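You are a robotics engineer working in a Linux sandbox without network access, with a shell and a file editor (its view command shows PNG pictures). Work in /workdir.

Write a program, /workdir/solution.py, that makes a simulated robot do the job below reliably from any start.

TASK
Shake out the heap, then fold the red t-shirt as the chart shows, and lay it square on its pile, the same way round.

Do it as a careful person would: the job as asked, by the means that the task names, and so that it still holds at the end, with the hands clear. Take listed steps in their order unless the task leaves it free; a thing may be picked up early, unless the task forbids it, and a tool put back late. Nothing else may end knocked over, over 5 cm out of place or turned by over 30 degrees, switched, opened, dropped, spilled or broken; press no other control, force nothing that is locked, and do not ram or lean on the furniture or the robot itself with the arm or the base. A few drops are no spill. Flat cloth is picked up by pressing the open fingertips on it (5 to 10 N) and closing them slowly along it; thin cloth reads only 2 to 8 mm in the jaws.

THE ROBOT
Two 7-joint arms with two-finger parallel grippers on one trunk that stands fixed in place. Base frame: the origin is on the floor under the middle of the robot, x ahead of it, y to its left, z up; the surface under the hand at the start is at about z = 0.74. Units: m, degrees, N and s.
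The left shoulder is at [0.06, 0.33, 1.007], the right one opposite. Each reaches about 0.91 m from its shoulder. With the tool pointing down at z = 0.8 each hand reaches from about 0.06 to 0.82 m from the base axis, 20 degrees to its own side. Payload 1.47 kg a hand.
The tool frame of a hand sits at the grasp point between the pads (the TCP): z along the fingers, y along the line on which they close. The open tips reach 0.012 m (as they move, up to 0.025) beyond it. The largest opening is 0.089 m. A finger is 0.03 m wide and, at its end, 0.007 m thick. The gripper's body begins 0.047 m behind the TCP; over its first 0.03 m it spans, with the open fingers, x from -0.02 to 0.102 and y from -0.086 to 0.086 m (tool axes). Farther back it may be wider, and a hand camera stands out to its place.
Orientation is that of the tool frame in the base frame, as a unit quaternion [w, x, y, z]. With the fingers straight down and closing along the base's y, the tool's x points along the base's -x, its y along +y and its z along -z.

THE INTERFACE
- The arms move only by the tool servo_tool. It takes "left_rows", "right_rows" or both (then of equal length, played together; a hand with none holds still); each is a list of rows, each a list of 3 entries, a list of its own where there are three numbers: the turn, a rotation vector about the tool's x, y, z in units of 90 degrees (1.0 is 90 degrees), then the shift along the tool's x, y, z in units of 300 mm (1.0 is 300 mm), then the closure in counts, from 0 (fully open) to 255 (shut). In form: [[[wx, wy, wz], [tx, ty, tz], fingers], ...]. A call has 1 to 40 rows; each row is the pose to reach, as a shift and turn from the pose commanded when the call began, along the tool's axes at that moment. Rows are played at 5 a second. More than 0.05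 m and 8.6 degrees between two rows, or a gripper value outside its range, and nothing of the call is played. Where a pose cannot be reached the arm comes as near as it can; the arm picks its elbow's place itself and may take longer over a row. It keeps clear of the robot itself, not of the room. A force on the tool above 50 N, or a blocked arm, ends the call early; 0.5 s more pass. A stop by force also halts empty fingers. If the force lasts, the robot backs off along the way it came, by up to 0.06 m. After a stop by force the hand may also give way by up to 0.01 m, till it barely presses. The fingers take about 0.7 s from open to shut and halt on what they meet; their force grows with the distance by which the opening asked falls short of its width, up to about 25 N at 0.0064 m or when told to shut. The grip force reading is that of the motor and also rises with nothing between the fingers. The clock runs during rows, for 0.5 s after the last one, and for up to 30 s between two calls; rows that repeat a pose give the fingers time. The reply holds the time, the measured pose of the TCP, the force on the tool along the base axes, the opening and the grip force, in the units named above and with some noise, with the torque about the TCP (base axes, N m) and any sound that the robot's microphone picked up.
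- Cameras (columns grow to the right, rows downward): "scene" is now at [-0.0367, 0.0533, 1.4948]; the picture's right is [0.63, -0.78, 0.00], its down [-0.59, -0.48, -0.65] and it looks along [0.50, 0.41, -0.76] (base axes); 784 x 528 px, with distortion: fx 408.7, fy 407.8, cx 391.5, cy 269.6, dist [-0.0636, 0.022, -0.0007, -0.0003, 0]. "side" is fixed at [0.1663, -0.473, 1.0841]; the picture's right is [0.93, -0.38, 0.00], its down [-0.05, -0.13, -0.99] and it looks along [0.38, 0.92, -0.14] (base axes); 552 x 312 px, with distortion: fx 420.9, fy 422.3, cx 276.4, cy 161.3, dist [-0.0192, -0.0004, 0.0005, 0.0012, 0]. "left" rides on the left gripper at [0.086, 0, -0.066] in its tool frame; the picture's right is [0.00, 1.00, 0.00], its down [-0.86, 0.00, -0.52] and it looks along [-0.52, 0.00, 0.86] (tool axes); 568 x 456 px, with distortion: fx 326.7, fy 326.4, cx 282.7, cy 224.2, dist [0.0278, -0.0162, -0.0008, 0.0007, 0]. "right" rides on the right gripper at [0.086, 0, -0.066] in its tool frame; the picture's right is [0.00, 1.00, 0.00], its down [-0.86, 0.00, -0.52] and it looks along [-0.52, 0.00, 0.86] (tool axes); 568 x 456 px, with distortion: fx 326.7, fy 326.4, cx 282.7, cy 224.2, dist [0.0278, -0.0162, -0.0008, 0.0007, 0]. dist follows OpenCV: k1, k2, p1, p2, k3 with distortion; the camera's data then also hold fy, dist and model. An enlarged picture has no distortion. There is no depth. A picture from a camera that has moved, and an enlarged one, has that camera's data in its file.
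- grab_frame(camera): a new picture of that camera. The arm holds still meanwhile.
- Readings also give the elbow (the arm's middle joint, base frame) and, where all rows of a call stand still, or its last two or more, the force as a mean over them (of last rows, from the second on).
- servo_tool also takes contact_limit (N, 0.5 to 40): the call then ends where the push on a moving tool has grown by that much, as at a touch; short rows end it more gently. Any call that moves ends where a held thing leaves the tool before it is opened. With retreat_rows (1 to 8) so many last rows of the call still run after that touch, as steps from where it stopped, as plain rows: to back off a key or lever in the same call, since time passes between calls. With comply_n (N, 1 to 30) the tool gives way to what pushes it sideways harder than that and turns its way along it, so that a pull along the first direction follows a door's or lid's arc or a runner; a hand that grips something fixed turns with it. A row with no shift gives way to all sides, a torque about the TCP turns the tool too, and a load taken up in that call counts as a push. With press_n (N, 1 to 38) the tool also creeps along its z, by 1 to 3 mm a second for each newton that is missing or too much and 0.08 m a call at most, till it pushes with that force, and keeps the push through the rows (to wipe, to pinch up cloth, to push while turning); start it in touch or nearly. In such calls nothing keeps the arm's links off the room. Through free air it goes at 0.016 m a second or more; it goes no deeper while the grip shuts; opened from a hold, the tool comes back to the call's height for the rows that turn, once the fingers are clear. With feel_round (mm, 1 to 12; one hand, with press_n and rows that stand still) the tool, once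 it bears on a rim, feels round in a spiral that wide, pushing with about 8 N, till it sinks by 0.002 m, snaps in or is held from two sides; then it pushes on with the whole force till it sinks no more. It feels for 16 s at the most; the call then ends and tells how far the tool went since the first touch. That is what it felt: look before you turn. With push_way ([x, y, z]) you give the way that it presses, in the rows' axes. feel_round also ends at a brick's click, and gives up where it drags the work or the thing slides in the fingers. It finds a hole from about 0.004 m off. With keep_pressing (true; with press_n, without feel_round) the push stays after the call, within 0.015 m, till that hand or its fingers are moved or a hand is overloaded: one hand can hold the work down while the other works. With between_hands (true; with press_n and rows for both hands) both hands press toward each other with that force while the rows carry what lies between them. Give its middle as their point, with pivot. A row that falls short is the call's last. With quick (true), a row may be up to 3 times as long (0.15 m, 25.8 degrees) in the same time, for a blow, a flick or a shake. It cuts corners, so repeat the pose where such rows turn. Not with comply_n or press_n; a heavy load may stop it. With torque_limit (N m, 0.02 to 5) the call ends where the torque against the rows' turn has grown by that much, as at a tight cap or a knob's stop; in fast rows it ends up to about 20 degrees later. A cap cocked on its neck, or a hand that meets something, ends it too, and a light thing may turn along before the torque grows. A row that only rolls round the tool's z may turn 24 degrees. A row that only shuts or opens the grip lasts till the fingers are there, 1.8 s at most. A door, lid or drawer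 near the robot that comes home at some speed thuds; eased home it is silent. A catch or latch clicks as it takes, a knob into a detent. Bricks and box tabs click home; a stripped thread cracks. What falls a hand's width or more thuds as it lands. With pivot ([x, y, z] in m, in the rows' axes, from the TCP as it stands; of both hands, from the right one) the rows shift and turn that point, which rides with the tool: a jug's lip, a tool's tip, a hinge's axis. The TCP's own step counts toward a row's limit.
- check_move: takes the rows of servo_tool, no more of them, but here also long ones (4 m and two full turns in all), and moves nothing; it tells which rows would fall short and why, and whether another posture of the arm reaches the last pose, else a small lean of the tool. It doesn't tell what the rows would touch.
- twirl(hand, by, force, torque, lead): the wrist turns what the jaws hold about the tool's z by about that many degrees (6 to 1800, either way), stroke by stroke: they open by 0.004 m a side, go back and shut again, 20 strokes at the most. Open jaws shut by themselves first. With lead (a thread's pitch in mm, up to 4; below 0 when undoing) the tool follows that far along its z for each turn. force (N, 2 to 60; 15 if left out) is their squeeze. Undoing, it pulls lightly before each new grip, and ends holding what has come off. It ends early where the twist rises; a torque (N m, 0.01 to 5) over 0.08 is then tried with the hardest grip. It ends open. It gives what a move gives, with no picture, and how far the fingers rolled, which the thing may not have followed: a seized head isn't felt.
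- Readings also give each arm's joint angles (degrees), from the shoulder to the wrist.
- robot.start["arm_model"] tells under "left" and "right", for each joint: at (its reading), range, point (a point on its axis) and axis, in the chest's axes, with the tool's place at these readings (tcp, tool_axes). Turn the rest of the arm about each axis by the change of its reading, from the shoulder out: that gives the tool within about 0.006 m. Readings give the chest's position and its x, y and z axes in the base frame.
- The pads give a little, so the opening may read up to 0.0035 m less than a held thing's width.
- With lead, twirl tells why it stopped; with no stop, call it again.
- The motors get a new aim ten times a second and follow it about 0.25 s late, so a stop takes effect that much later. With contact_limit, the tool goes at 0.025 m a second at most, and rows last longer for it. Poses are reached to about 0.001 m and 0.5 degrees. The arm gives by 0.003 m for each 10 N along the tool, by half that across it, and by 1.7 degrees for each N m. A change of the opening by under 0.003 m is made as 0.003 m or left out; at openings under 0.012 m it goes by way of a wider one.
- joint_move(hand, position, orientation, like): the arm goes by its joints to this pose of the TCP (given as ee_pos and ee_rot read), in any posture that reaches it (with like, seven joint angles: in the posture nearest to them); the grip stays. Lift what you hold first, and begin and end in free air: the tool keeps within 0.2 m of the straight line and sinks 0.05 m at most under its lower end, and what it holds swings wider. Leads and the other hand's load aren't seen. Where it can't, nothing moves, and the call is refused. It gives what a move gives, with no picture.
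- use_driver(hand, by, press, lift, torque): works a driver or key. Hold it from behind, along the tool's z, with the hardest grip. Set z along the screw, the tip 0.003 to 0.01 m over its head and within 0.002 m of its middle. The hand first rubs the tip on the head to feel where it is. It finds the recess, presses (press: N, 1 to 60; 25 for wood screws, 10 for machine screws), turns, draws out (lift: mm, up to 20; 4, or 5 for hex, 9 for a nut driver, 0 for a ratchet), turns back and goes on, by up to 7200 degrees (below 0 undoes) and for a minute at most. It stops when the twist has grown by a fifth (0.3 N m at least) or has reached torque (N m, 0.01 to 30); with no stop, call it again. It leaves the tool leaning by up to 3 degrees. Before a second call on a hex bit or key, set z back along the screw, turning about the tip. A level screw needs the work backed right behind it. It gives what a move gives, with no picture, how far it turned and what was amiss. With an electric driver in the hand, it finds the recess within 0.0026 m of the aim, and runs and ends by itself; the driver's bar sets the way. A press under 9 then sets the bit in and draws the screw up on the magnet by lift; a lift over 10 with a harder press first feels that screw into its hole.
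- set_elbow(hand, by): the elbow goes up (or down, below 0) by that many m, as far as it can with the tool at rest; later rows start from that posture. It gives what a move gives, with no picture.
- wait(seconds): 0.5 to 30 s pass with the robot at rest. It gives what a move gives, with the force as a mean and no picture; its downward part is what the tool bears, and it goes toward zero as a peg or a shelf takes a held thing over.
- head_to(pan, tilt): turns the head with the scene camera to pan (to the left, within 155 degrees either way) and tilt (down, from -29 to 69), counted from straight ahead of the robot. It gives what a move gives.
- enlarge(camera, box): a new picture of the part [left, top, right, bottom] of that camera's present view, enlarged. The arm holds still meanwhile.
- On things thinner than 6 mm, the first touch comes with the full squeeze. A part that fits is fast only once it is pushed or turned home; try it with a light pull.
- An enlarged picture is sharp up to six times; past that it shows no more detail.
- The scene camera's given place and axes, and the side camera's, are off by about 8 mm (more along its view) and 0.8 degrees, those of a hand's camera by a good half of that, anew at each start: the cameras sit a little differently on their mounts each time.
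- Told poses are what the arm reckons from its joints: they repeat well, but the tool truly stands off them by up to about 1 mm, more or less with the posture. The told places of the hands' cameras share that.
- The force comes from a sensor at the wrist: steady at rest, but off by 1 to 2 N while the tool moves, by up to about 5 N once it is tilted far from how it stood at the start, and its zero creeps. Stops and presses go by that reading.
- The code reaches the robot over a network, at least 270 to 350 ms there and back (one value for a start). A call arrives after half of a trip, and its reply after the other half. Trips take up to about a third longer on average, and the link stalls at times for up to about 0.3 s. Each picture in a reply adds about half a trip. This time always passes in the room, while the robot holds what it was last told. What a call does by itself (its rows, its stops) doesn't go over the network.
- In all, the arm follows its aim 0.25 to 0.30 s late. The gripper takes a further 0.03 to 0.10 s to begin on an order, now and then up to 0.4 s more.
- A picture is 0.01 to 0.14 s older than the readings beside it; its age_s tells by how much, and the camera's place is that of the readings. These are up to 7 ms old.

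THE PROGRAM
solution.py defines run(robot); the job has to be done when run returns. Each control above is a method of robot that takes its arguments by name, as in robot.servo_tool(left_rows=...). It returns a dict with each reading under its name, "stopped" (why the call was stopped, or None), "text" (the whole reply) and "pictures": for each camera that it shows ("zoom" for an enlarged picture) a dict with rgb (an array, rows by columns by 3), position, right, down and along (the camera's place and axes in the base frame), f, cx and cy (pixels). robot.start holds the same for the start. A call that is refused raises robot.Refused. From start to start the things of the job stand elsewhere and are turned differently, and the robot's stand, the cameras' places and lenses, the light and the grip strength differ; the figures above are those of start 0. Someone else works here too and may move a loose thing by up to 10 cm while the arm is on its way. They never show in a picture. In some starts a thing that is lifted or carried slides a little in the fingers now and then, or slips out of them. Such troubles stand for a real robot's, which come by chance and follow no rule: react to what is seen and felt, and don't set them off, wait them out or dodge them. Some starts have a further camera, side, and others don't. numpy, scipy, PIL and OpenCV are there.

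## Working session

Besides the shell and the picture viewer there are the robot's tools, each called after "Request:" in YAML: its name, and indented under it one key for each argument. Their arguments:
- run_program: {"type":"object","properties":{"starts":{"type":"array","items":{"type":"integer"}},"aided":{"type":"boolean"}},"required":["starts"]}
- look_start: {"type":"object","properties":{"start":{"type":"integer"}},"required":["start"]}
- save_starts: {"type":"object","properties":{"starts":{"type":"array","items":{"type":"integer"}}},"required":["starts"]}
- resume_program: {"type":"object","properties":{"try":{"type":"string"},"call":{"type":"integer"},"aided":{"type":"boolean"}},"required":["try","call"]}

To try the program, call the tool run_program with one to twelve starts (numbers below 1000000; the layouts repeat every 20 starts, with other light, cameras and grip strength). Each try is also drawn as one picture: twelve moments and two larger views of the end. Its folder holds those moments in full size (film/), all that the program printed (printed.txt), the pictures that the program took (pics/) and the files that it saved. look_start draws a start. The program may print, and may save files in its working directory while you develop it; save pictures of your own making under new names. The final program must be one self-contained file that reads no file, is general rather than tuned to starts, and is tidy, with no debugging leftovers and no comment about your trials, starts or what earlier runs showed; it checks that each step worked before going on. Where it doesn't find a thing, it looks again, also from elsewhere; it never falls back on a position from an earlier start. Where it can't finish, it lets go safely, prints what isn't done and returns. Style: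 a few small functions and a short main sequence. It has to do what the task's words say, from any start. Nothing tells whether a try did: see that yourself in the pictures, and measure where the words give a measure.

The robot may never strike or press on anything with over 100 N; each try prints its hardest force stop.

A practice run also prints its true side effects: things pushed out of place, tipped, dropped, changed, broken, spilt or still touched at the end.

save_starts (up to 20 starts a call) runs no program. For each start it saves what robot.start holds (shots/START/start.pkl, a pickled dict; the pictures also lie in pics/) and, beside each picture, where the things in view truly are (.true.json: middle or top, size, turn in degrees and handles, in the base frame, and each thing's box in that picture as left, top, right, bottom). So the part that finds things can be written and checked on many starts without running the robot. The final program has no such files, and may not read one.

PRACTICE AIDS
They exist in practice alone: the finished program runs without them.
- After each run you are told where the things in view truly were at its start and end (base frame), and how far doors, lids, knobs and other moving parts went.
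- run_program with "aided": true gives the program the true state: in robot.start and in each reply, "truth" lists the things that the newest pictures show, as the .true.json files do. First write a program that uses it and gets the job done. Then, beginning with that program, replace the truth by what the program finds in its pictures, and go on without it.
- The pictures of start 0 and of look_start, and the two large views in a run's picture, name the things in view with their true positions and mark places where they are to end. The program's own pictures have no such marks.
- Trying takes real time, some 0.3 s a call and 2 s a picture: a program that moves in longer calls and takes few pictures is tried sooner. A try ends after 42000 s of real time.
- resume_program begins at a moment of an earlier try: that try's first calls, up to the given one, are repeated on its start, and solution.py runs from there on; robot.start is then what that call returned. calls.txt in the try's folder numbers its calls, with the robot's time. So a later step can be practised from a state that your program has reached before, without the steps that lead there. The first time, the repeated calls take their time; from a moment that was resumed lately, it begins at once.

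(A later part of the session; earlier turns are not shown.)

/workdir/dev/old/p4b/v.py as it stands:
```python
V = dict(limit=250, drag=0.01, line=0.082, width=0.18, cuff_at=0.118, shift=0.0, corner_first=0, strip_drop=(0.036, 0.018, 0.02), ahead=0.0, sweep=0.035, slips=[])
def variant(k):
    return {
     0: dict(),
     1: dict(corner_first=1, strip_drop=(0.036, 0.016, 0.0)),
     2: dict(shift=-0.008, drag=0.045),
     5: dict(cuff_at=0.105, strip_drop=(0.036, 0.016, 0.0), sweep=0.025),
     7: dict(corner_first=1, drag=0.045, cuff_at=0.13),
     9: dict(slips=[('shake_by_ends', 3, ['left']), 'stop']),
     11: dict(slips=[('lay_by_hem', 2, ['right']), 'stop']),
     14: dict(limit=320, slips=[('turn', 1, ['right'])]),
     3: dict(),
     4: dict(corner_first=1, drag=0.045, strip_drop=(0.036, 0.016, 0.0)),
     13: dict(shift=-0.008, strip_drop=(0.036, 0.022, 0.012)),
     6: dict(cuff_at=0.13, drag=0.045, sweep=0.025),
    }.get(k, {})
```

```bash
cd /workdir; head -c 29000 dev/p/c_job.py
```

```text
# ---------------------------------------------------------------- handling cloth

# A point on the cloth's edge, and the bearing from there into the cloth.
Spot = namedtuple('Spot', 'xy inward')
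# The fingers' opening, how far in the inner one lands, the cloth's thickness there, and the lean toward the cloth.
Pinch = namedtuple('Pinch', 'gap depth thick tilt')
END_PINCH = Pinch(0.035, 0.036, 0.004, 0)
EDGE_PINCH = Pinch(0.03, 0.02, 0.002, 8)
STRIP_PINCH = Pinch(0.036, 0.024, 0.003, 10)
PACKET_PINCH = Pinch(0.045, 0.035, 0.006, 12)
# Paths (x, y, height) along which one hand draws the hanging shirt out on the table.
TRAIL = {'left': ((0.4, 0.66, 0.55), (0.4, 0.66, 0.46), (0.43, 0.5, 0.22), (0.46, 0.32, 0.03)),
         'right': ((0.42, 0.38, 0.5), (0.42, 0.44, 0.42), (0.44, 0.42, 0.25), (0.52, 0.3, 0.03))}
ASIDE = {'left': above('left', 0.3, 0.72, 0.35, GRIP_GAP[-1]), 'right': PARKED}


def heading_for(hand, spot, turn):
    """A wrist heading that closes the fingers across the edge, or level if the hand must lean to get there."""
    natural = radial(hand, spot.xy)
    crosswise = wrap(spot.inward + 90 - natural + turn / 2, 180) - turn / 2
    lean = abs(lean_needed(hand, np.r_[spot.xy, TABLE]))
    limit = np.degrees(np.arcsin(0.06 / np.sin(np.radians(lean)))) if lean > 3.5 else 180
    return natural + np.clip(crosswise, -limit, limit)


class Hold:
    """Cloth pinched by one hand or both; line is the bearing from right hand to left, to_line the one it will get."""

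    def __init__(self, arms, spots, pinch, to_line=None):
        self.arms, self.hands = arms, list(spots)
        self.width, self.line = self.span([spot.xy for spot in spots.values()])
        turn = 0.0 if to_line is None else wrap(to_line - self.line)
        self.heading = {hand: heading_for(hand, spot, turn) for hand, spot in spots.items()}
        self.splay = 13.0 * (0 < self.width < 0.22)
        self.take(spots, pinch)
        missed = {hand: spot for hand, spot in spots.items() if not arms.holds(hand)}
        if missed:
            log('MISSED', list(missed), pinch)  # DEV
            self.take(missed, pinch._replace(gap=pinch.gap + 0.01, depth=pinch.depth + 0.012))
        self.width = self.span([arms.at[hand].tip[:2] for hand in self.hands])[0]
        self.check()

    @staticmethod
    def span(points):
        return norm(points[0] - points[-1]), bearing(points[0] - points[-1])

    def one(self, hand, xy, height, turn=0.0, lean=(0.0, 0.0), gap=0.0):
        lean = np.asarray(lean) - SIGN[hand] * self.splay * unit(self.line + turn)
        return pose(hand, xy, height, self.heading[hand] + turn, gap, bearing(lean), norm(lean))

    def both(self, middle, height, line):
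        """A leg that brings the middle of the held edge there."""
        return {hand: self.one(hand, middle + SIGN[hand] * self.width / 2 * unit(line), height, wrap(line - self.line))
                for hand in self.hands}

    def middle(self):
        return np.mean([self.arms.at[hand].tip[:2] for hand in self.hands], 0)

    def take(self, spots, pinch):
        """Presses the open fingertips on the edge and slides the outer finger up to the inner one."""
        def over(height):
            return {hand: self.one(hand, spot.xy + (pinch.depth - pinch.gap / 2) * unit(spot.inward), pinch.thick + height, 0,
                                   pinch.tilt * unit(spot.inward), pinch.gap) for hand, spot in spots.items()}

        self.arms.move({**over(0.13), 'speed': 0.5}, over(0.04), {**over(0.014), 'rows': 2}, {'rows': 1})
        self.arms.resync(spots)
        pressed, shut = self.arms.feel_down(over(0.0)), {}
        for hand, p in pressed.items():
            closing = p.rot.apply([0, 1, 0])
            shut[hand] = shifted(p, closing * (closing[:2] @ unit(spots[hand].inward)) * pinch.gap / 2, 0.0)
        self.arms.move(pressed, {**shut, 'rows': 3})

    def check(self):
        if not all(self.arms.holds(hand) for hand in self.hands):
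            raise Setback('the cloth is not in the fingers')

    def carry(self, *legs, speed=0.22):
        self.arms.move(*legs, speed=speed)
        test_slip(self)  # DEV
        self.check()


def let_go(arms, hands=HANDS, gap=0.03, sweep=(0.0, 0.0)):
    """Opens the fingers, sweeps the held edge out flat, and rises."""
    def leg(by, back=0.0, **pace):
        now = {hand: arms.at[hand] for hand in hands}
        return {**{hand: shifted(p, by + p.rot.apply([0, 0, -back]) + [0, 0, gap / 2 * abs(p.rot.as_matrix()[2, 1])], gap)
                   for hand, p in now.items()}, **pace}

    up = max(0.03, TABLE + 0.1 - min(arms.at[hand].tip[2] for hand in hands))
    arms.move(leg(np.zeros(3), rows=2), {'rows': 1}, leg(np.r_[sweep, 0], speed=0.08), leg(np.r_[sweep, 0.01], 0.035), leg(np.r_[sweep, up], 0.035))


def trail_out(arms, hand):
    """Lifts the held cloth clear with one hand, shakes it and draws it out along the table."""
    tip = arms.at[hand].tip
    high, low, *rest = [{hand: above(hand, *point)} for point in TRAIL[hand]]
    arms.move({hand: above(hand, *tip[:2], max(0.3, tip[2] - TABLE))}, high, *[{**low, 'speed': 0.7}, {**high, 'speed': 0.7}] * 3,
              {'rows': 2}, low, *rest, speed=0.3)
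    let_go(arms, [hand], gap=0.05)


def put_down(arms):
    """Lets go safely; cloth that still hangs from a hand is first laid on the table."""
    for blocked in range(3):
        try:
            arms.resync(HANDS)
            if blocked:
                arms.move({'right': shifted(arms.at['right'], [0.05, -0.05, 0.01])}, speed=0.1)
            for hand in reversed(HANDS):
                if arms.at[hand].tip[2] < TABLE + 0.1:
                    let_go(arms, [hand], gap=0.05)
            carrier = next(filter(arms.holds, HANDS), None)
            if carrier:
                other = HANDS[carrier == 'left']
                arms.move({other: shifted(arms.at[other], 0, 0.06), 'rows': 2}, {'rows': 2}, {other: ASIDE[other]}, speed=0.35)
                trail_out(arms, carrier)
            return
        except (Setback, arms.robot.Refused):
            log('put_down failed')  # DEV
            continue


def attempt(step, arms, *args):
    """Runs a step and tells whether it came to its end; if not, the cloth is put down."""
    try:
        step(arms, *args)
        return True
    except (Setback, arms.robot.Refused) as why:
        log('SETBACK', step.__name__, str(why)[:200])  # DEV
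        put_down(arms)
        return False


# ---------------------------------------------------------------- shaking out and spreading

SHAKING_PLACE = np.array([0.42, 0.4])
# Where the right hand starts to lay down the shirt held by its ends, and which way.
CUFF_TRACK = Frame(np.array([0.275, 0.295]), -12.0)


def assign(spots):
    """Gives two spots to the hands: to the left one that which lies farther to the left and ahead."""
    return dict(zip(HANDS, sorted(spots, key=lambda spot: -spot.xy @ unit(65))))


def end_spots(mask, ends):
    return [Spot(end, bearing(PLAN[mask & (norm(PLAN - end) < 0.04)].mean(0) - end)) for end in ends]


def hem_spots(hem):
    frame = Frame(hem[0], bearing(hem[1] - hem[0]))
    return [Spot(frame.world((s, 0.002)), frame.angle + 90) for s in (0.02, norm(hem[1] - hem[0]) - 0.02)]


def within_reach(spots, pile):
    """Whether the hands get to these spots clear of each other, of the pile and of the table's ends."""
    places = np.array([spot.xy for spot in spots.values()])
    reach = norm(places - [SHOULDER[hand][:2] for hand in spots])
    under_left_arm = norm(places[-1] - SHOULDER['left'][:2]) < 0.19 + 0.8 * max(reach[0] - 0.55, 0)
    if len(places) == 2 and (under_left_arm or norm(places[0] - places[1]) < 0.13):
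        return False
    return (0.22 < reach.min() and reach.max() < 0.84 and 0.2 < places[:, 0].min() and places[:, 0].max() < 0.73
            and sample(pile.clearance(), places).min() > 0.055)


def lift_and_shake(arms, spots, pinch, line, height, widest):
    """Lifts the cloth clear, draws it out between the hands and shakes it."""
    hold = Hold(arms, spots, pinch, line)
    hold.carry(hold.both(hold.middle(), 0.12, hold.line),
               hold.both((hold.middle() + SHAKING_PLACE) / 2, 0.3, hold.line + wrap(line - hold.line) / 3),
               hold.both(SHAKING_PLACE, height, line), speed=0.33)
    hold.splay = 0.0
    while hold.width < widest:
        step = np.clip((widest - hold.width) / 2.5, 0.014, 0.07)
        hold.width = min(widest, hold.width + step)
        hold.carry(hold.both(SHAKING_PLACE, height, line))
        log('  pull', round(hold.width, 3), ((arms.force('right') - arms.force('left'))[:2] @ unit(line)).round(1))  # DEV
        if (arms.force('right') - arms.force('left'))[:2] @ unit(line) > 2.6:
            hold.width -= 0.8 * step
            break
    high, low = hold.both(SHAKING_PLACE, height, line), hold.both(SHAKING_PLACE + 0.02 * unit(line - 90), height - 0.08, line)
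    hold.carry(high, *[low, high] * 3, {'rows': 2}, speed=0.7)
    return hold


def shake_by_ends(arms, eyes, spots):
    """Shakes the shirt by two ends and lays it away from the robot, so that the part that hung lowest lies open."""
    line = CUFF_TRACK.angle + 90
    hold = lift_and_shake(arms, spots, END_PINCH, line, 0.46, 0.45)
    path = ((0.0, 0.0, 0.36), (0.0, 0.0, 0.3), (0.17, 0.03, 0.14), (0.27, 0.07, 0.03))
    hold.carry(*[hold.both(CUFF_TRACK.world((s, left + hold.width / 2)), height, line) for s, left, height in path], speed=0.3)
    let_go(arms, gap=0.05)


def turn_round(arms, eyes, cuffs):
    """Lays the cuffs down past each other, takes each with the other hand and shakes again: the other face comes up."""
    hold = Hold(arms, cuffs, END_PINCH)
    hold.carry(hold.both(hold.middle(), 0.12, hold.line),
               {'left': above('left', 0.54, 0.6, 0.42), 'right': above('right', 0.42, 0.28, 0.42)},
               {'left': above('left', 0.6, 0.53, 0.4), 'right': above('right', 0.34, 0.38, 0.3, lean=35)},
               {'left': above('left', 0.6, 0.48, 0.2), 'right': above('right', 0.32, 0.45, 0.012, lean=35)}, speed=0.3)
    let_go(arms, ['right'], gap=0.05)
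    arms.move({'right': PARKED, 'speed': 0.5}, {'left': above('left', 0.6, 0.36, 0.1)}, {'left': above('left', 0.6, 0.28, 0.012)})
    let_go(arms, ['left'], gap=0.05)
    mask = eyes.shirt()
    edge = border(mask)
    spots = dict(zip(HANDS, end_spots(mask, [edge[np.argmin(norm(edge - beyond))] for beyond in ((0.27, 0.48), (0.63, 0.23))])))
    log('  turned', spots)  # DEV
    if not within_reach(spots, eyes.pile):
        raise Setback('the cuffs are out of reach')
    shake_by_ends(arms, eyes, spots)


def folding_place(pile):
    """Where the spread shirt keeps clear of the pile and both hands reach its ends."""
    off_pile = pile.clearance()
    places = [Frame(np.array([0.235, y]), -16.0) for y in np.arange(0.45, 0.56, 0.005)]
    return next((place for place in places if sample(off_pile, place.world(along(OUTLINE))).min() > 0.05), places[-1])


def lay_by_hem(arms, eyes, spots):
    """Shakes the shirt by its hem, lets the collar touch down and lays it away from the robot."""
    place = folding_place(eyes.pile)
    hold = lift_and_shake(arms, spots, EDGE_PINCH, place.angle + 90, 0.52, 0.275)
    high, *rest = [hold.both(place.world((s, 0)), height, place.angle + 90)
                   for s, height in ((-0.01, 0.46), (-0.01, 0.4), (0.2, 0.19), (0.35, 0.045), (HEM[0] - EDGE_PINCH.depth, 0.0065))]
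    hold.carry(high, {'rows': 2}, *rest, speed=0.25)
    let_go(arms, sweep=0.035 * unit(place.angle))


def trail(arms, eyes, spots):
    """Shakes the shirt by one end and draws it out where both hands reach it."""
    Hold(arms, spots, END_PINCH)
    trail_out(arms, 'left')


def choose_step(eyes, mask, last, stuck):
    """The best step within reach toward a flat, face-down shirt, and the spots to hold for it."""
    edge, options = border(mask), []
    hem = find_hem(edge) if last in (shake_by_ends, turn_round, lay_by_hem) else None
    if hem is not None:
        spots, cuffs = hem_spots(hem), assign(end_spots(mask, find_cuffs(edge, hem)))
        lands_face_down = last is turn_round or (assign(spots)['left'] is spots[0]) == eyes.face_up(mask, hem)
        options = [(lay_by_hem, assign(spots)), (shake_by_ends, cuffs)] if lands_face_down else [(turn_round, cuffs)]
    lowest = CUFF_TRACK.angle + 180 if last in (shake_by_ends, turn_round) else None
    options += [(shake_by_ends, assign(end_spots(mask, find_ends(edge, toward)))) for toward in (lowest, None)]
    outermost = edge[np.argsort(-norm(edge - edge.mean(0)))][::8]
    for step, spots in ([] if stuck else options) + [(trail, {'left': spot}) for spot in end_spots(mask, outermost)]:
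        if within_reach(spots, eyes.pile):
            return step, spots
    raise Setback('the shirt is out of reach')


def flat_frame(eyes, mask, slack):
    """The shirt's frame if it lies spread out, face down, at the folding place; else None."""
    outline, place = along(OUTLINE), folding_place(eyes.pile)
    frame = fit_outline(mask, outline, place)
    lacking = -sample(depth(mask), frame.world(outline[np.abs(outline[:, 1]) <= HEM[1]])).min()
    cover = mask[area_of(frame.world(OUTLINE))].mean()
    log('place', place, 'frame', frame, 'lack body', lacking.round(3), 'sleeves', -sample(depth(mask), frame.world(outline)).min().round(3), 'cover', cover.round(3))  # DEV
    flat = lacking < slack and cover > 0.9 and norm(frame.origin - place.origin) < 0.05
    return frame if flat and not eyes.face_up(mask, frame.world([HEM * [1, -1], HEM])) else None


def spread(arms, eyes, tangled):
    """Shakes the shirt out till it lies flat and face down; gives its frame and mask."""
    last, stalls, lays = None, 2 * tangled, 0
    if type(arms.robot).__name__ == 'Mock' and not tangled: last = shake_by_ends  # DEV
    for _ in range(16):
        mask = eyes.shirt()
        frame = flat_frame(eyes, mask, 0.02 + 0.005 * lays) if last is lay_by_hem else None
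        if frame:
            return frame, mask
        if arms.state['time'] > V['limit']: raise SystemError('dev time limit')  # DEV
        step, spots = choose_step(eyes, mask, last, stalls >= 2)
        log('STEP', step.__name__ + str(_), {hand: (spot.xy, round(spot.inward)) for hand, spot in spots.items()})  # DEV
        stalls = 0 if step is trail else stalls + (step is last) * (2 if step is lay_by_hem else 0.5)
        lays += step is lay_by_hem
        last = step if attempt(step, arms, eyes, spots) else None
        stalls += last is None
    raise Setback('the shirt does not lie flat')


# ---------------------------------------------------------------- folding

SIDE_LINE = 0.086
STRIP = np.array([HEM[0], FOLDED[1]])


def fold_over(hold, goal, rise, height, sweep, line):
    """Carries the held edge in an arc to the goal and lets go."""
    start = hold.middle()
    hold.carry(*[hold.both(start + (goal - start) * (1 - np.cos(t)) / 2, 0.003 + (height - 0.003) * t / np.pi + rise * np.sin(t),
                           hold.line + wrap(line - hold.line) * t / np.pi) for t in np.linspace(0, np.pi, 7)[1:]], speed=0.2)
    let_go(hold.arms, hold.hands, sweep=sweep)


def fold_in(arms, frame, edge, goal, height):
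    """Pinches a point on the shirt's side and folds it over, so that it comes to lie at the goal (both in the frame's terms)."""
    side = np.sign(edge[1])
    hold = Hold(arms, {'left': Spot(frame.world(edge), frame.angle - 90 * side)}, EDGE_PINCH)
    goal = frame.world(np.add(goal, [0, side * EDGE_PINCH.depth]))
    log('fold_in', edge, frame.own(goal))  # DEV
    fold_over(hold, goal, 0.01 + norm(goal - hold.middle()) / 4, height, 0.023 * unit(frame.angle - 90 * side), hold.line)


def chest_width(mask, frame, side):
    """How far the cloth reaches to that side of the middle at the height of the sleeves."""
    return np.median([abs(edge_from(mask, frame, (s, 0.0), 90 * side)[1]) for s in np.arange(0.08, 0.19, 0.02)])


def next_flap(mask, frame, side, line):
    """The cuff, or after it the hem's corner, if it still lies out on that side, with its goal and the height there."""
    width = chest_width(mask, frame, side)
    if width > line + 0.04:
        cuff = edge_from(mask, frame, (0.118, 0.0), 90 * side)
        return cuff, (cuff[0] + V['shift'], 2 * side * line - cuff[1]), 0.011 - 0.002 * side
    own = frame.own(border(mask))
    corner = edge_from(mask, frame, (own[np.argmax(own @ [1, side]), 0] - 0.017, 0.0), 90 * side)
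    if abs(corner[1]) > width + 0.018:
        hem = edge_from(mask, frame, (0.3, 0.0), 0)[0]
        return corner, (hem - 0.017, side * (2 * width - 0.022) - corner[1]), 0.009
    return None


def widths(mask, frame):  # DEV
    own = frame.own(PLAN[mask])  # DEV
    for k in (1, -1): log('   widths', k, [round(1000 * float((own[np.abs(own[:, 0] - s) < 0.003, 1] * k).max(initial=0))) for s in np.arange(0.03, 0.43, 0.03)], 'ends', own[:, 0].min().round(3), own[:, 0].max().round(3))  # DEV


def fold_sides(arms, eyes, frame, mask):
    """Folds each side in with its sleeve; the second fold makes up for half of what the first is off."""
    outline, line = along(OUTLINE), SIDE_LINE
    for side in (1, -1):
        log('STEP side', side, frame, 'line', line)  # DEV
        for _ in range(4):
            flap = next_flap(mask, frame, side, line)
            if flap is None:
                break
            attempt(fold_in, arms, frame, *flap)
            mask = eyes.shirt()
            frame = fit_outline(mask, outline[outline[:, 1] * side < 0.06], frame)
            widths(mask, frame)  # DEV
        width = chest_width(mask, frame, side)
        outline[:, 1] = np.minimum(outline[:, 1], width)
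        line = SIDE_LINE - 0.002 + np.clip((SIDE_LINE + 0.002 - width) / 2, -0.005, 0.005)
    return frame.angle, mask


def folded_frame(mask, angle, size):
    """The shirt's middle frame if it is folded to about that size with nothing sticking out, else None."""
    frame, found = square_up(mask, angle)
    out = (np.abs(frame.own(PLAN[mask])) - found / 2).max(0)
    log('folded', frame, 'size', found, 'out', out, 'fill', (mask.sum() * CELL ** 2 / np.prod(found)).round(3))  # DEV
    return frame if np.abs(found - size).max() < 0.025 and out.max() < 0.02 else None


def hold_far_edge(arms, mask, frame, pinch):
    """Pinches the folded shirt's far edge near both its corners."""
    own = frame.own(PLAN[mask])
    right, left = np.percentile(own[own[:, 0] > own[:, 0].max() - 0.07, 1], [1, 99])
    spots = [Spot(frame.world(edge_from(mask, frame, (0.0, out), 0)), frame.angle + 180) for out in (left - 0.022, right + 0.022)]
    log('spots', [frame.own(s.xy) for s in spots])  # DEV
    return Hold(arms, dict(zip(HANDS, spots)), pinch)


def hem_to_collar(arms, frame, mask):
    collar = frame.own(PLAN[mask])[:, 0].min()
    hold = hold_far_edge(arms, mask, frame, STRIP_PINCH)
    goal = frame.world((collar + 0.036 + STRIP_PINCH.depth, frame.own(hold.middle())[1]))
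    hold.splay = 22.0
    fold_over(hold, goal, 0.14, 0.018, -0.02 * unit(frame.angle), 2 * frame.angle + 180 - hold.line)


def fold_hem(arms, eyes, angle, mask):
    """Folds the hem up to the collar, again if the shirt still lies as it did."""
    for _ in range(3):
        log('STEP hem fold')  # DEV
        frame = folded_frame(mask, angle, STRIP)
        if frame is None:
            raise Setback('the sides are not folded in neatly')
        if attempt(hem_to_collar, arms, frame, mask):
            return
        mask = eyes.shirt()
        if folded_frame(mask, angle, FOLDED):
            return
    raise Setback('the hem is not folded up')


# ---------------------------------------------------------------- laying on the pile

def turn_onto_pile(arms, pile, frame, mask):
    """Lifts the packet by its fold, lets the collar touch down at the pile's far edge and lays it toward the robot."""
    collar = frame.own(PLAN[mask])[:, 0].min()
    hold = hold_far_edge(arms, mask, frame, PACKET_PINCH)
    start, inward = hold.middle(), -unit(frame.angle)
    held = frame.own(start)
    hang, line = held[0] - collar, pile.frame.angle + 180 - hold.line + frame.angle
    track = Frame(pile.frame.world((V['ahead'] - held[0], held[1])), line - 90)
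    log('packet held', held, 'hang', hang, 'track', track)  # DEV

    def leg(s, height):
        return hold.both(track.world((s, 0.0)), pile.height + height, line)

    hold.carry(hold.both(start + 0.015 * inward, 0.07, hold.line), hold.both(start + 0.08 * inward, 0.19, hold.line),
               hold.both(start + 0.1 * inward, 0.31, hold.line), leg(hang + 0.01, hang + 0.055), {'rows': 2})
    hold.carry(leg(hang + 0.01, hang + 0.005), leg(0.58 * hang, 0.78 * hang), leg(0.2 * hang, 0.38 * hang), leg(0.0, 0.035), speed=0.16)
    arms.feel_down(leg(0.0, 0.03))
    let_go(arms, gap=0.04, sweep=-0.035 * unit(track.angle))


def lies_square(eyes):
    """Whether a shirt lies on top of the pile, print up, the same way round and true to its edges."""
    pile = eyes.pile
    image = eyes.plan(eyes.picture(eyes.viewpoint(pile.frame.origin, 0.55)), pile.height + 0.025)
    on_pile = pile.clearance() < 0
    mask = max(pieces(red_cloth(image)), key=lambda piece: np.sum(piece & on_pile), default=on_pile)
    edges = np.percentile(pile.frame.own(PLAN[mask]), [0.3, 99.7], axis=0)
    ball = find_ball(image, mask)
    log('on pile', 'edges', edges.ravel(), 'ball', ball is not None and pile.frame.own(ball))  # DEV
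    return ball is not None and pile.frame.own(ball)[0] < 0 and np.abs(np.abs(edges) - pile.size / 2).max() < 0.023


def take_off_pile(arms, pile):
    """Lifts whatever lies loose on the pile back onto the table."""
    Hold(arms, {'left': Spot(pile.frame.origin, 90.0)}, Pinch(0.05, 0.025, pile.height + 0.025, 0))
    trail_out(arms, 'left')


def lay_on_pile(arms, eyes, angle):
    """Turns the packet over onto the pile; one that comes to lie badly there is taken off again."""
    for _ in range(3):
        log('STEP packet')  # DEV
        eyes.find_pile()
        mask = eyes.shirt((0.36, 0.42), 0.5, 0.012)
        peek(arms, 'side')  # DEV
        frame = folded_frame(mask, angle, FOLDED)
        if frame is None:
            raise Setback('the shirt is not folded neatly')
        log('STEP turn')  # DEV
        if attempt(turn_onto_pile, arms, eyes.pile, frame, mask) or eyes.loose_shirt() is None:
            log('STEP end')  # DEV
            square = lies_square(eyes)
            for camera in ('scene', 'side'): peek(arms, camera)  # DEV
            if square and not V['take_off']:
                return
            log('STEP take_off'); V['take_off'] = 0  # DEV
            attempt(take_off_pile, arms, eyes.pile)
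            break
    raise Setback('the shirt is not on its pile')


def run(robot):
    arms = Arms(robot)
    eyes = Eyes(arms)
    arms.jump('right', PARKED)
    arms.jump('left', eyes.viewpoint(np.array([0.4, 0.2]), 0.62))
    robot.head_to(pan=20, tilt=48)  # DEV
    for again in range(3):
        try:
            if eyes.pile is None:
                eyes.find_pile()
                V.update(variant(layout(0))); log('VARIANT', layout(0), V)  # DEV
            frame, mask = spread(arms, eyes, tangled=again > 0)
            if again > 1 or V['slips'] and V['slips'][0] == 'stop': return  # DEV
            angle, mask = fold_sides(arms, eyes, frame, mask)
            fold_hem(arms, eyes, angle, mask)
            lay_on_pile(arms, eyes, angle)
            return
        except SystemError: return  # DEV
        except (Setback, robot.Refused) as why:
            trouble = why
            log('SETBACK', why)  # DEV
            put_down(arms)
    print('Not done:', trouble)
```

```bash
cd /workdir; tail -c +29001 dev/p/c_job.py; cat dev/p/z_dev.py dev/p/v.py
```

```text
import time as _time
LOG = open('log.txt', 'w'); T0 = _time.time()
np.set_printoptions(precision=3, suppress=True, linewidth=220)
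STEP = ['', 0]
def log(*a):
    print(*a, file=LOG); LOG.flush()
    if str(a[0]).startswith('STEP'): STEP[:] = [' '.join(map(str, a[:2])), 0]
TRUTH = {}
def truth_of(r):
    t = next((t for t in r.get('truth', []) if t['name'] == 'red t-shirt'), None)
    if t: TRUTH.update(t); log('      truth', t['own_corners'], 'neck', t['neck'], 'open', t['lies_open'], 'top', t['top_z'], 'centre', t['centre'], 'corners', t.get('corners'))
    p = sorted([(t['centre'], t['yaw']) for t in r.get('truth', []) if t['name'].startswith(('folded', 'shirt board'))], key=lambda q: -q[0][2])
    if p and p != TRUTH.get('pile'): TRUTH['pile'] = p; log('      truth pile', p)
def note(arms, path, call, astray):
    s = arms.state
    log(f"  t{s['time']} r{_time.time()-T0:.0f} n{len(path)}", {k: v for k, v in call.items() if 'rows' not in k} or '', *[f"|{h[0]} {arms.measured(h).tip} e{norm(arms.measured(h).tip-arms.at[h].tip)*1000:.0f} F{s[h+'_ft_force']} o{s[h+'_opening']} q{[round(q) for q in s[h+'_joint angles']]}" for h in path[0]])
    if s['stopped']: log('    STOP', s['stopped'][:160])
    elif astray: log('    ASTRAY', s['text'][:700].replace('\n', ' / '))
LAYOUT = [[0.443,0.434,0.465,0.06],[0.443,0.434,0.392,0.055],[0.443,0.434,0.457,0.074],[0.437,0.416,0.352,0.03],[0.437,0.416,0.466,0.052],[0.443,0.434,0.455,0.039],[0.437,0.416,0.403,0.077],[0.443,0.434,0.456,0.071],[0.437,0.416,0.482,0.077],[0.443,0.434,0.391,0.067],[0.437,0.416,0.474,0.076],[0.443,0.434,0.381,0.058],[0.437,0.416,0.395,0.065],[0.437,0.416,0.464,0.084],[0.443,0.434,0.419,0.039],[0.437,0.416,0.495,0.071],[0.443,0.434,0.357,0.061],[0.437,0.416,0.468,0.071],[0.443,0.434,0.426,0.069],[0.437,0.416,0.482,0.055]]
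def layout(pile): return int(np.argmin(np.linalg.norm(np.array(LAYOUT)[:, 2:] - (TRUTH['pile'][0][0][:2] if TRUTH.get('pile') else [9, 9]), axis=1))) if TRUTH.get('pile') else -1
def peek(arms, camera):
    if camera in arms.robot.start['pictures']: truth_of(arms.robot.grab_frame(camera=camera))
def test_slip(hold):
    STEP[1] += 1
    if V['slips'] and V['slips'][0] != 'stop' and V['slips'][0][0] in STEP[0] and V['slips'][0][1] == STEP[1]:
        arms = hold.arms; hands = V['slips'].pop(0)[2]; log('TEST SLIP', hands)
        arms.move({**{h: shifted(arms.at[h], 0, 0.05) for h in hands}, 'rows': 2}, {'rows': 3}, {**{h: shifted(arms.at[h], 0, 0.0) for h in hands}, 'rows': 2})
V = dict(limit=330, shift=0.0, ahead=-0.001, take_off=0, slips=[])
def variant(k):
    return {
     1: dict(shift=-0.008),
     4: dict(shift=-0.008),
     16: dict(shift=-0.008),
     9: dict(slips=[('shake_by_ends', 3, ['left'])]),
     11: dict(slips=[('lay_by_hem', 2, ['right'])]),
     14: dict(limit=400, slips=[('STEP turn', 1, ['right'])]),
     18: dict(limit=400, take_off=1),
    }.get(k, {})
```

```bash
cd /workdir; cat dev/en.py; cat dev/sm.sh; cat dev/al.py; ls runs/013_start43; python3 dev/en.py 013 40,41,43,44,46,48,55,56 2>&1 | tail -40
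```

```text
"""en.py run [starts]: packet on the table, on the pile (in the pile's true frame) and from the side."""
import sys; sys.path.insert(0,'/workdir/dev')
from st import *
def framed(f,fr,z,half=(0.16,0.14),res=0.0008):
    G=np.dstack(np.meshgrid(np.arange(half[0],-half[0],-res),np.arange(half[1],-half[1],-res),indexing='ij')); W=fr.world(G)
    im=rectify(load(f[0]),np.dstack([W,np.full(W.shape[:2],TABLE+z)]),f[1])[:,:,::-1].copy(); im=np.clip(255*(im/np.percentile(im,97))**0.75*0.95,0,255).astype(np.uint8)
    px=lambda a,b:(int((half[1]-b)/res),int((half[0]-a)/res)); cv2.rectangle(im,px(0.11,0.09),px(-0.11,-0.09),(0,255,0),1); return im
def fl(s): return [float(x) for x in re.findall(r'-?\d+\.?\d*(?:e-?\d+)?',s.replace('float64',''))]
if __name__=='__main__':
  run=sys.argv[1]; ds=[f'runs/{run}_start{s}' for s in sys.argv[2].split(',')] if len(sys.argv)>2 else sorted(glob.glob(f'runs/{run}_start*'),key=lambda d:int(d.split('start')[1]))
  ims=[];labs=[]
  for d in ds:
    S=steps(d); txt=open(d+'/log.txt').read(); s=d.split('start')[1]
    if 'STEP end' not in txt: continue
    p=fl(re.findall(r'^pile.*',txt,re.M)[-1]); pk=fl(re.findall(r'^folded.*',txt,re.M)[-1]); k=max(i for i,(n,f) in enumerate(S) if n=='end+0')
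    ims+=[framed((S[k-1][1],p[6:8]),Frame(np.array(pk[:2]),pk[2]),0.012),framed((S[k][1],p[6:8]),Frame(np.array(p[:2]),p[2]),p[5]+0.018)]
    side=sorted(glob.glob(d+'/pics/*_side.png')); z=ims[-1]*0
    if len(side)>1:
        P=load(side[-1]); c=project(P,np.r_[p[:2],0.8]).astype(int); im=P['rgb'][:,:,::-1]; cut=cv2.getRectSubPix(np.ascontiguousarray(im),(220,125),tuple(map(float,c))); z[:199]=cv2.resize(cut,(350,199),interpolation=cv2.INTER_CUBIC)
    P=load(sorted(glob.glob(d+'/pics/*_scene.png'))[-1]); c=project(P,np.r_[p[:2],0.8]); cut=cv2.getRectSubPix(np.ascontiguousarray(P['rgb'][:,:,::-1]),(190,109),tuple(map(float,c))); z[199:]=cv2.resize(cut,(350,z.shape[0]-199),interpolation=cv2.INTER_CUBIC)
    ims.append(z); labs+=[s,s,s]
    t=re.findall(r'truth \[\[.*top (\S+) centre (\[.*?\]) corners (.*)',txt)[-1]; tp=eval(re.findall(r'truth pile (.*)',txt)[-1]); c,yaw=max((q for q in tp),key=lambda q:q[0][2]); F=Frame(np.array(c[:2]),yaw+90)
    print(s,'top',t[0],'centre',(F.own(np.array(eval(t[1])[:2]))*1000).round(),'corners',(F.own(np.array(eval(t[2]))[:,:2])*1000).round().astype(int).tolist(),'packet',pk[3:],'pile err',(F.own(np.array(p[:2]))*1000).round(),round(p[2]-F.angle,1))
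  mont(ims,'/workdir/dev/m1.png',6,320,labs)
#!/bin/bash
# summary of steps: sm.sh run [starts]
r=$1; shift; ds="$@"; [ -z "$ds" ] && ds=$(ls -d runs/${r}_start* | sed 's/.*start//' | sort -n)
for s in $ds; do f=runs/${r}_start$s/log.txt; echo "== $s: $(grep -m1 ^VARIANT $f | tr -d "'" | cut -c9-130)"
awk '/^  t[0-9]/{t=$1} /^STEP/{printf "%s%s@%s ", $2, ($2=="side"?$3:""), t} /^place/{printf "[lay %s %s %s] ", $(NF-4), $(NF-2), $NF} /MISSED|TEST SLIP|put_down failed/{printf "<%s %s %s> ", $1,$2,$3} /^    STOP/{printf "<STOP> "} /^    ASTRAY/{printf "<ASTRAY> "} /^SETBACK/{printf "<SETBACK> "} /hem misfit/{printf "h%s ", $3} END{print t}' $f; done
"""al.py run starts cols width [first last]: all table pictures of these tries in order."""
import sys; sys.path.insert(0,'/workdir/dev')
from st import *
run,ss,cols,w=sys.argv[1:5]; a,b=(int(sys.argv[5]),int(sys.argv[6])) if len(sys.argv)>5 else (0,99)
ims=[];labs=[]; cols=int(cols)
for s in ss.split(','):
    S=[(n,f) for n,f in steps(f'runs/{run}_start{s}')[4:] if n not in('packet+0','packet+1','packet+2','end+0')][a:b]
    for n,f in S: ims.append(tv(f,(0.17,0.77,0.15,0.85),0.006,0.002)); labs.append(s+' '+n.split(' {')[0].replace('shake_by_','').replace('lay_by_','').replace('+0',''))
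    while len(ims)%cols: ims.append(ims[-1]*0); labs.append('')
mont(ims,'/workdir/dev/m1.png',cols,int(w),labs)
calls.txt
film
film.png
log.txt
pics
printed.txt
solution.py
40 top 0.825 centre [-4. -1.] corners [[-102, 91], [-101, -85], [98, -105], [117, 84]] packet [0.217, 0.178, 0.006, 0.005, 0.977] pile err [2. 1.] -0.8
41 top 0.825 centre [-4.  4.] corners [[-103, 86], [-100, -86], [92, -90], [100, 96]] packet [0.205, 0.182, 0.005, 0.004, 0.989] pile err [2. 1.] -0.2
43 top 0.829 centre [-18.   2.] corners [[-111, 98], [-111, -86], [95, -88], [99, 95]] packet [0.212, 0.193, 0.009, 0.007, 0.961] pile err [1. 2.] -0.3
44 top 0.831 centre [-0. 12.] corners [[-98, 94], [-91, -84], [126, -51], [110, 109]] packet [0.214, 0.182, 0.007, 0.003, 0.965] pile err [3. 3.] -0.6
46 top 0.83 centre [-17.   1.] corners [[-109, -89], [103, -76], [89, 93], [-112, 85]] packet [0.209, 0.19, 0.007, 0.003, 0.995] pile err [1. 3.] 0.2
48 top 0.824 centre [-8.  8.] corners [[-102, -89], [109, -67], [104, 100], [-101, 94]] packet [0.207, 0.188, 0.008, 0.003, 0.986] pile err [2. 1.] -0.6
55 top 0.826 centre [-11.   7.] corners [[-109, 97], [-100, -92], [102, -81], [90, 106]] packet [0.212, 0.204, 0.009, 0.005, 0.967] pile err [1. 2.] 0.0
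56 top 0.83 centre [-11.   7.] corners [[-106, -82], [114, -77], [105, 92], [-104, 93]] packet [0.219, 0.192, 0.004, 0.007, 0.972] pile err [2. 1.] -0.4
```

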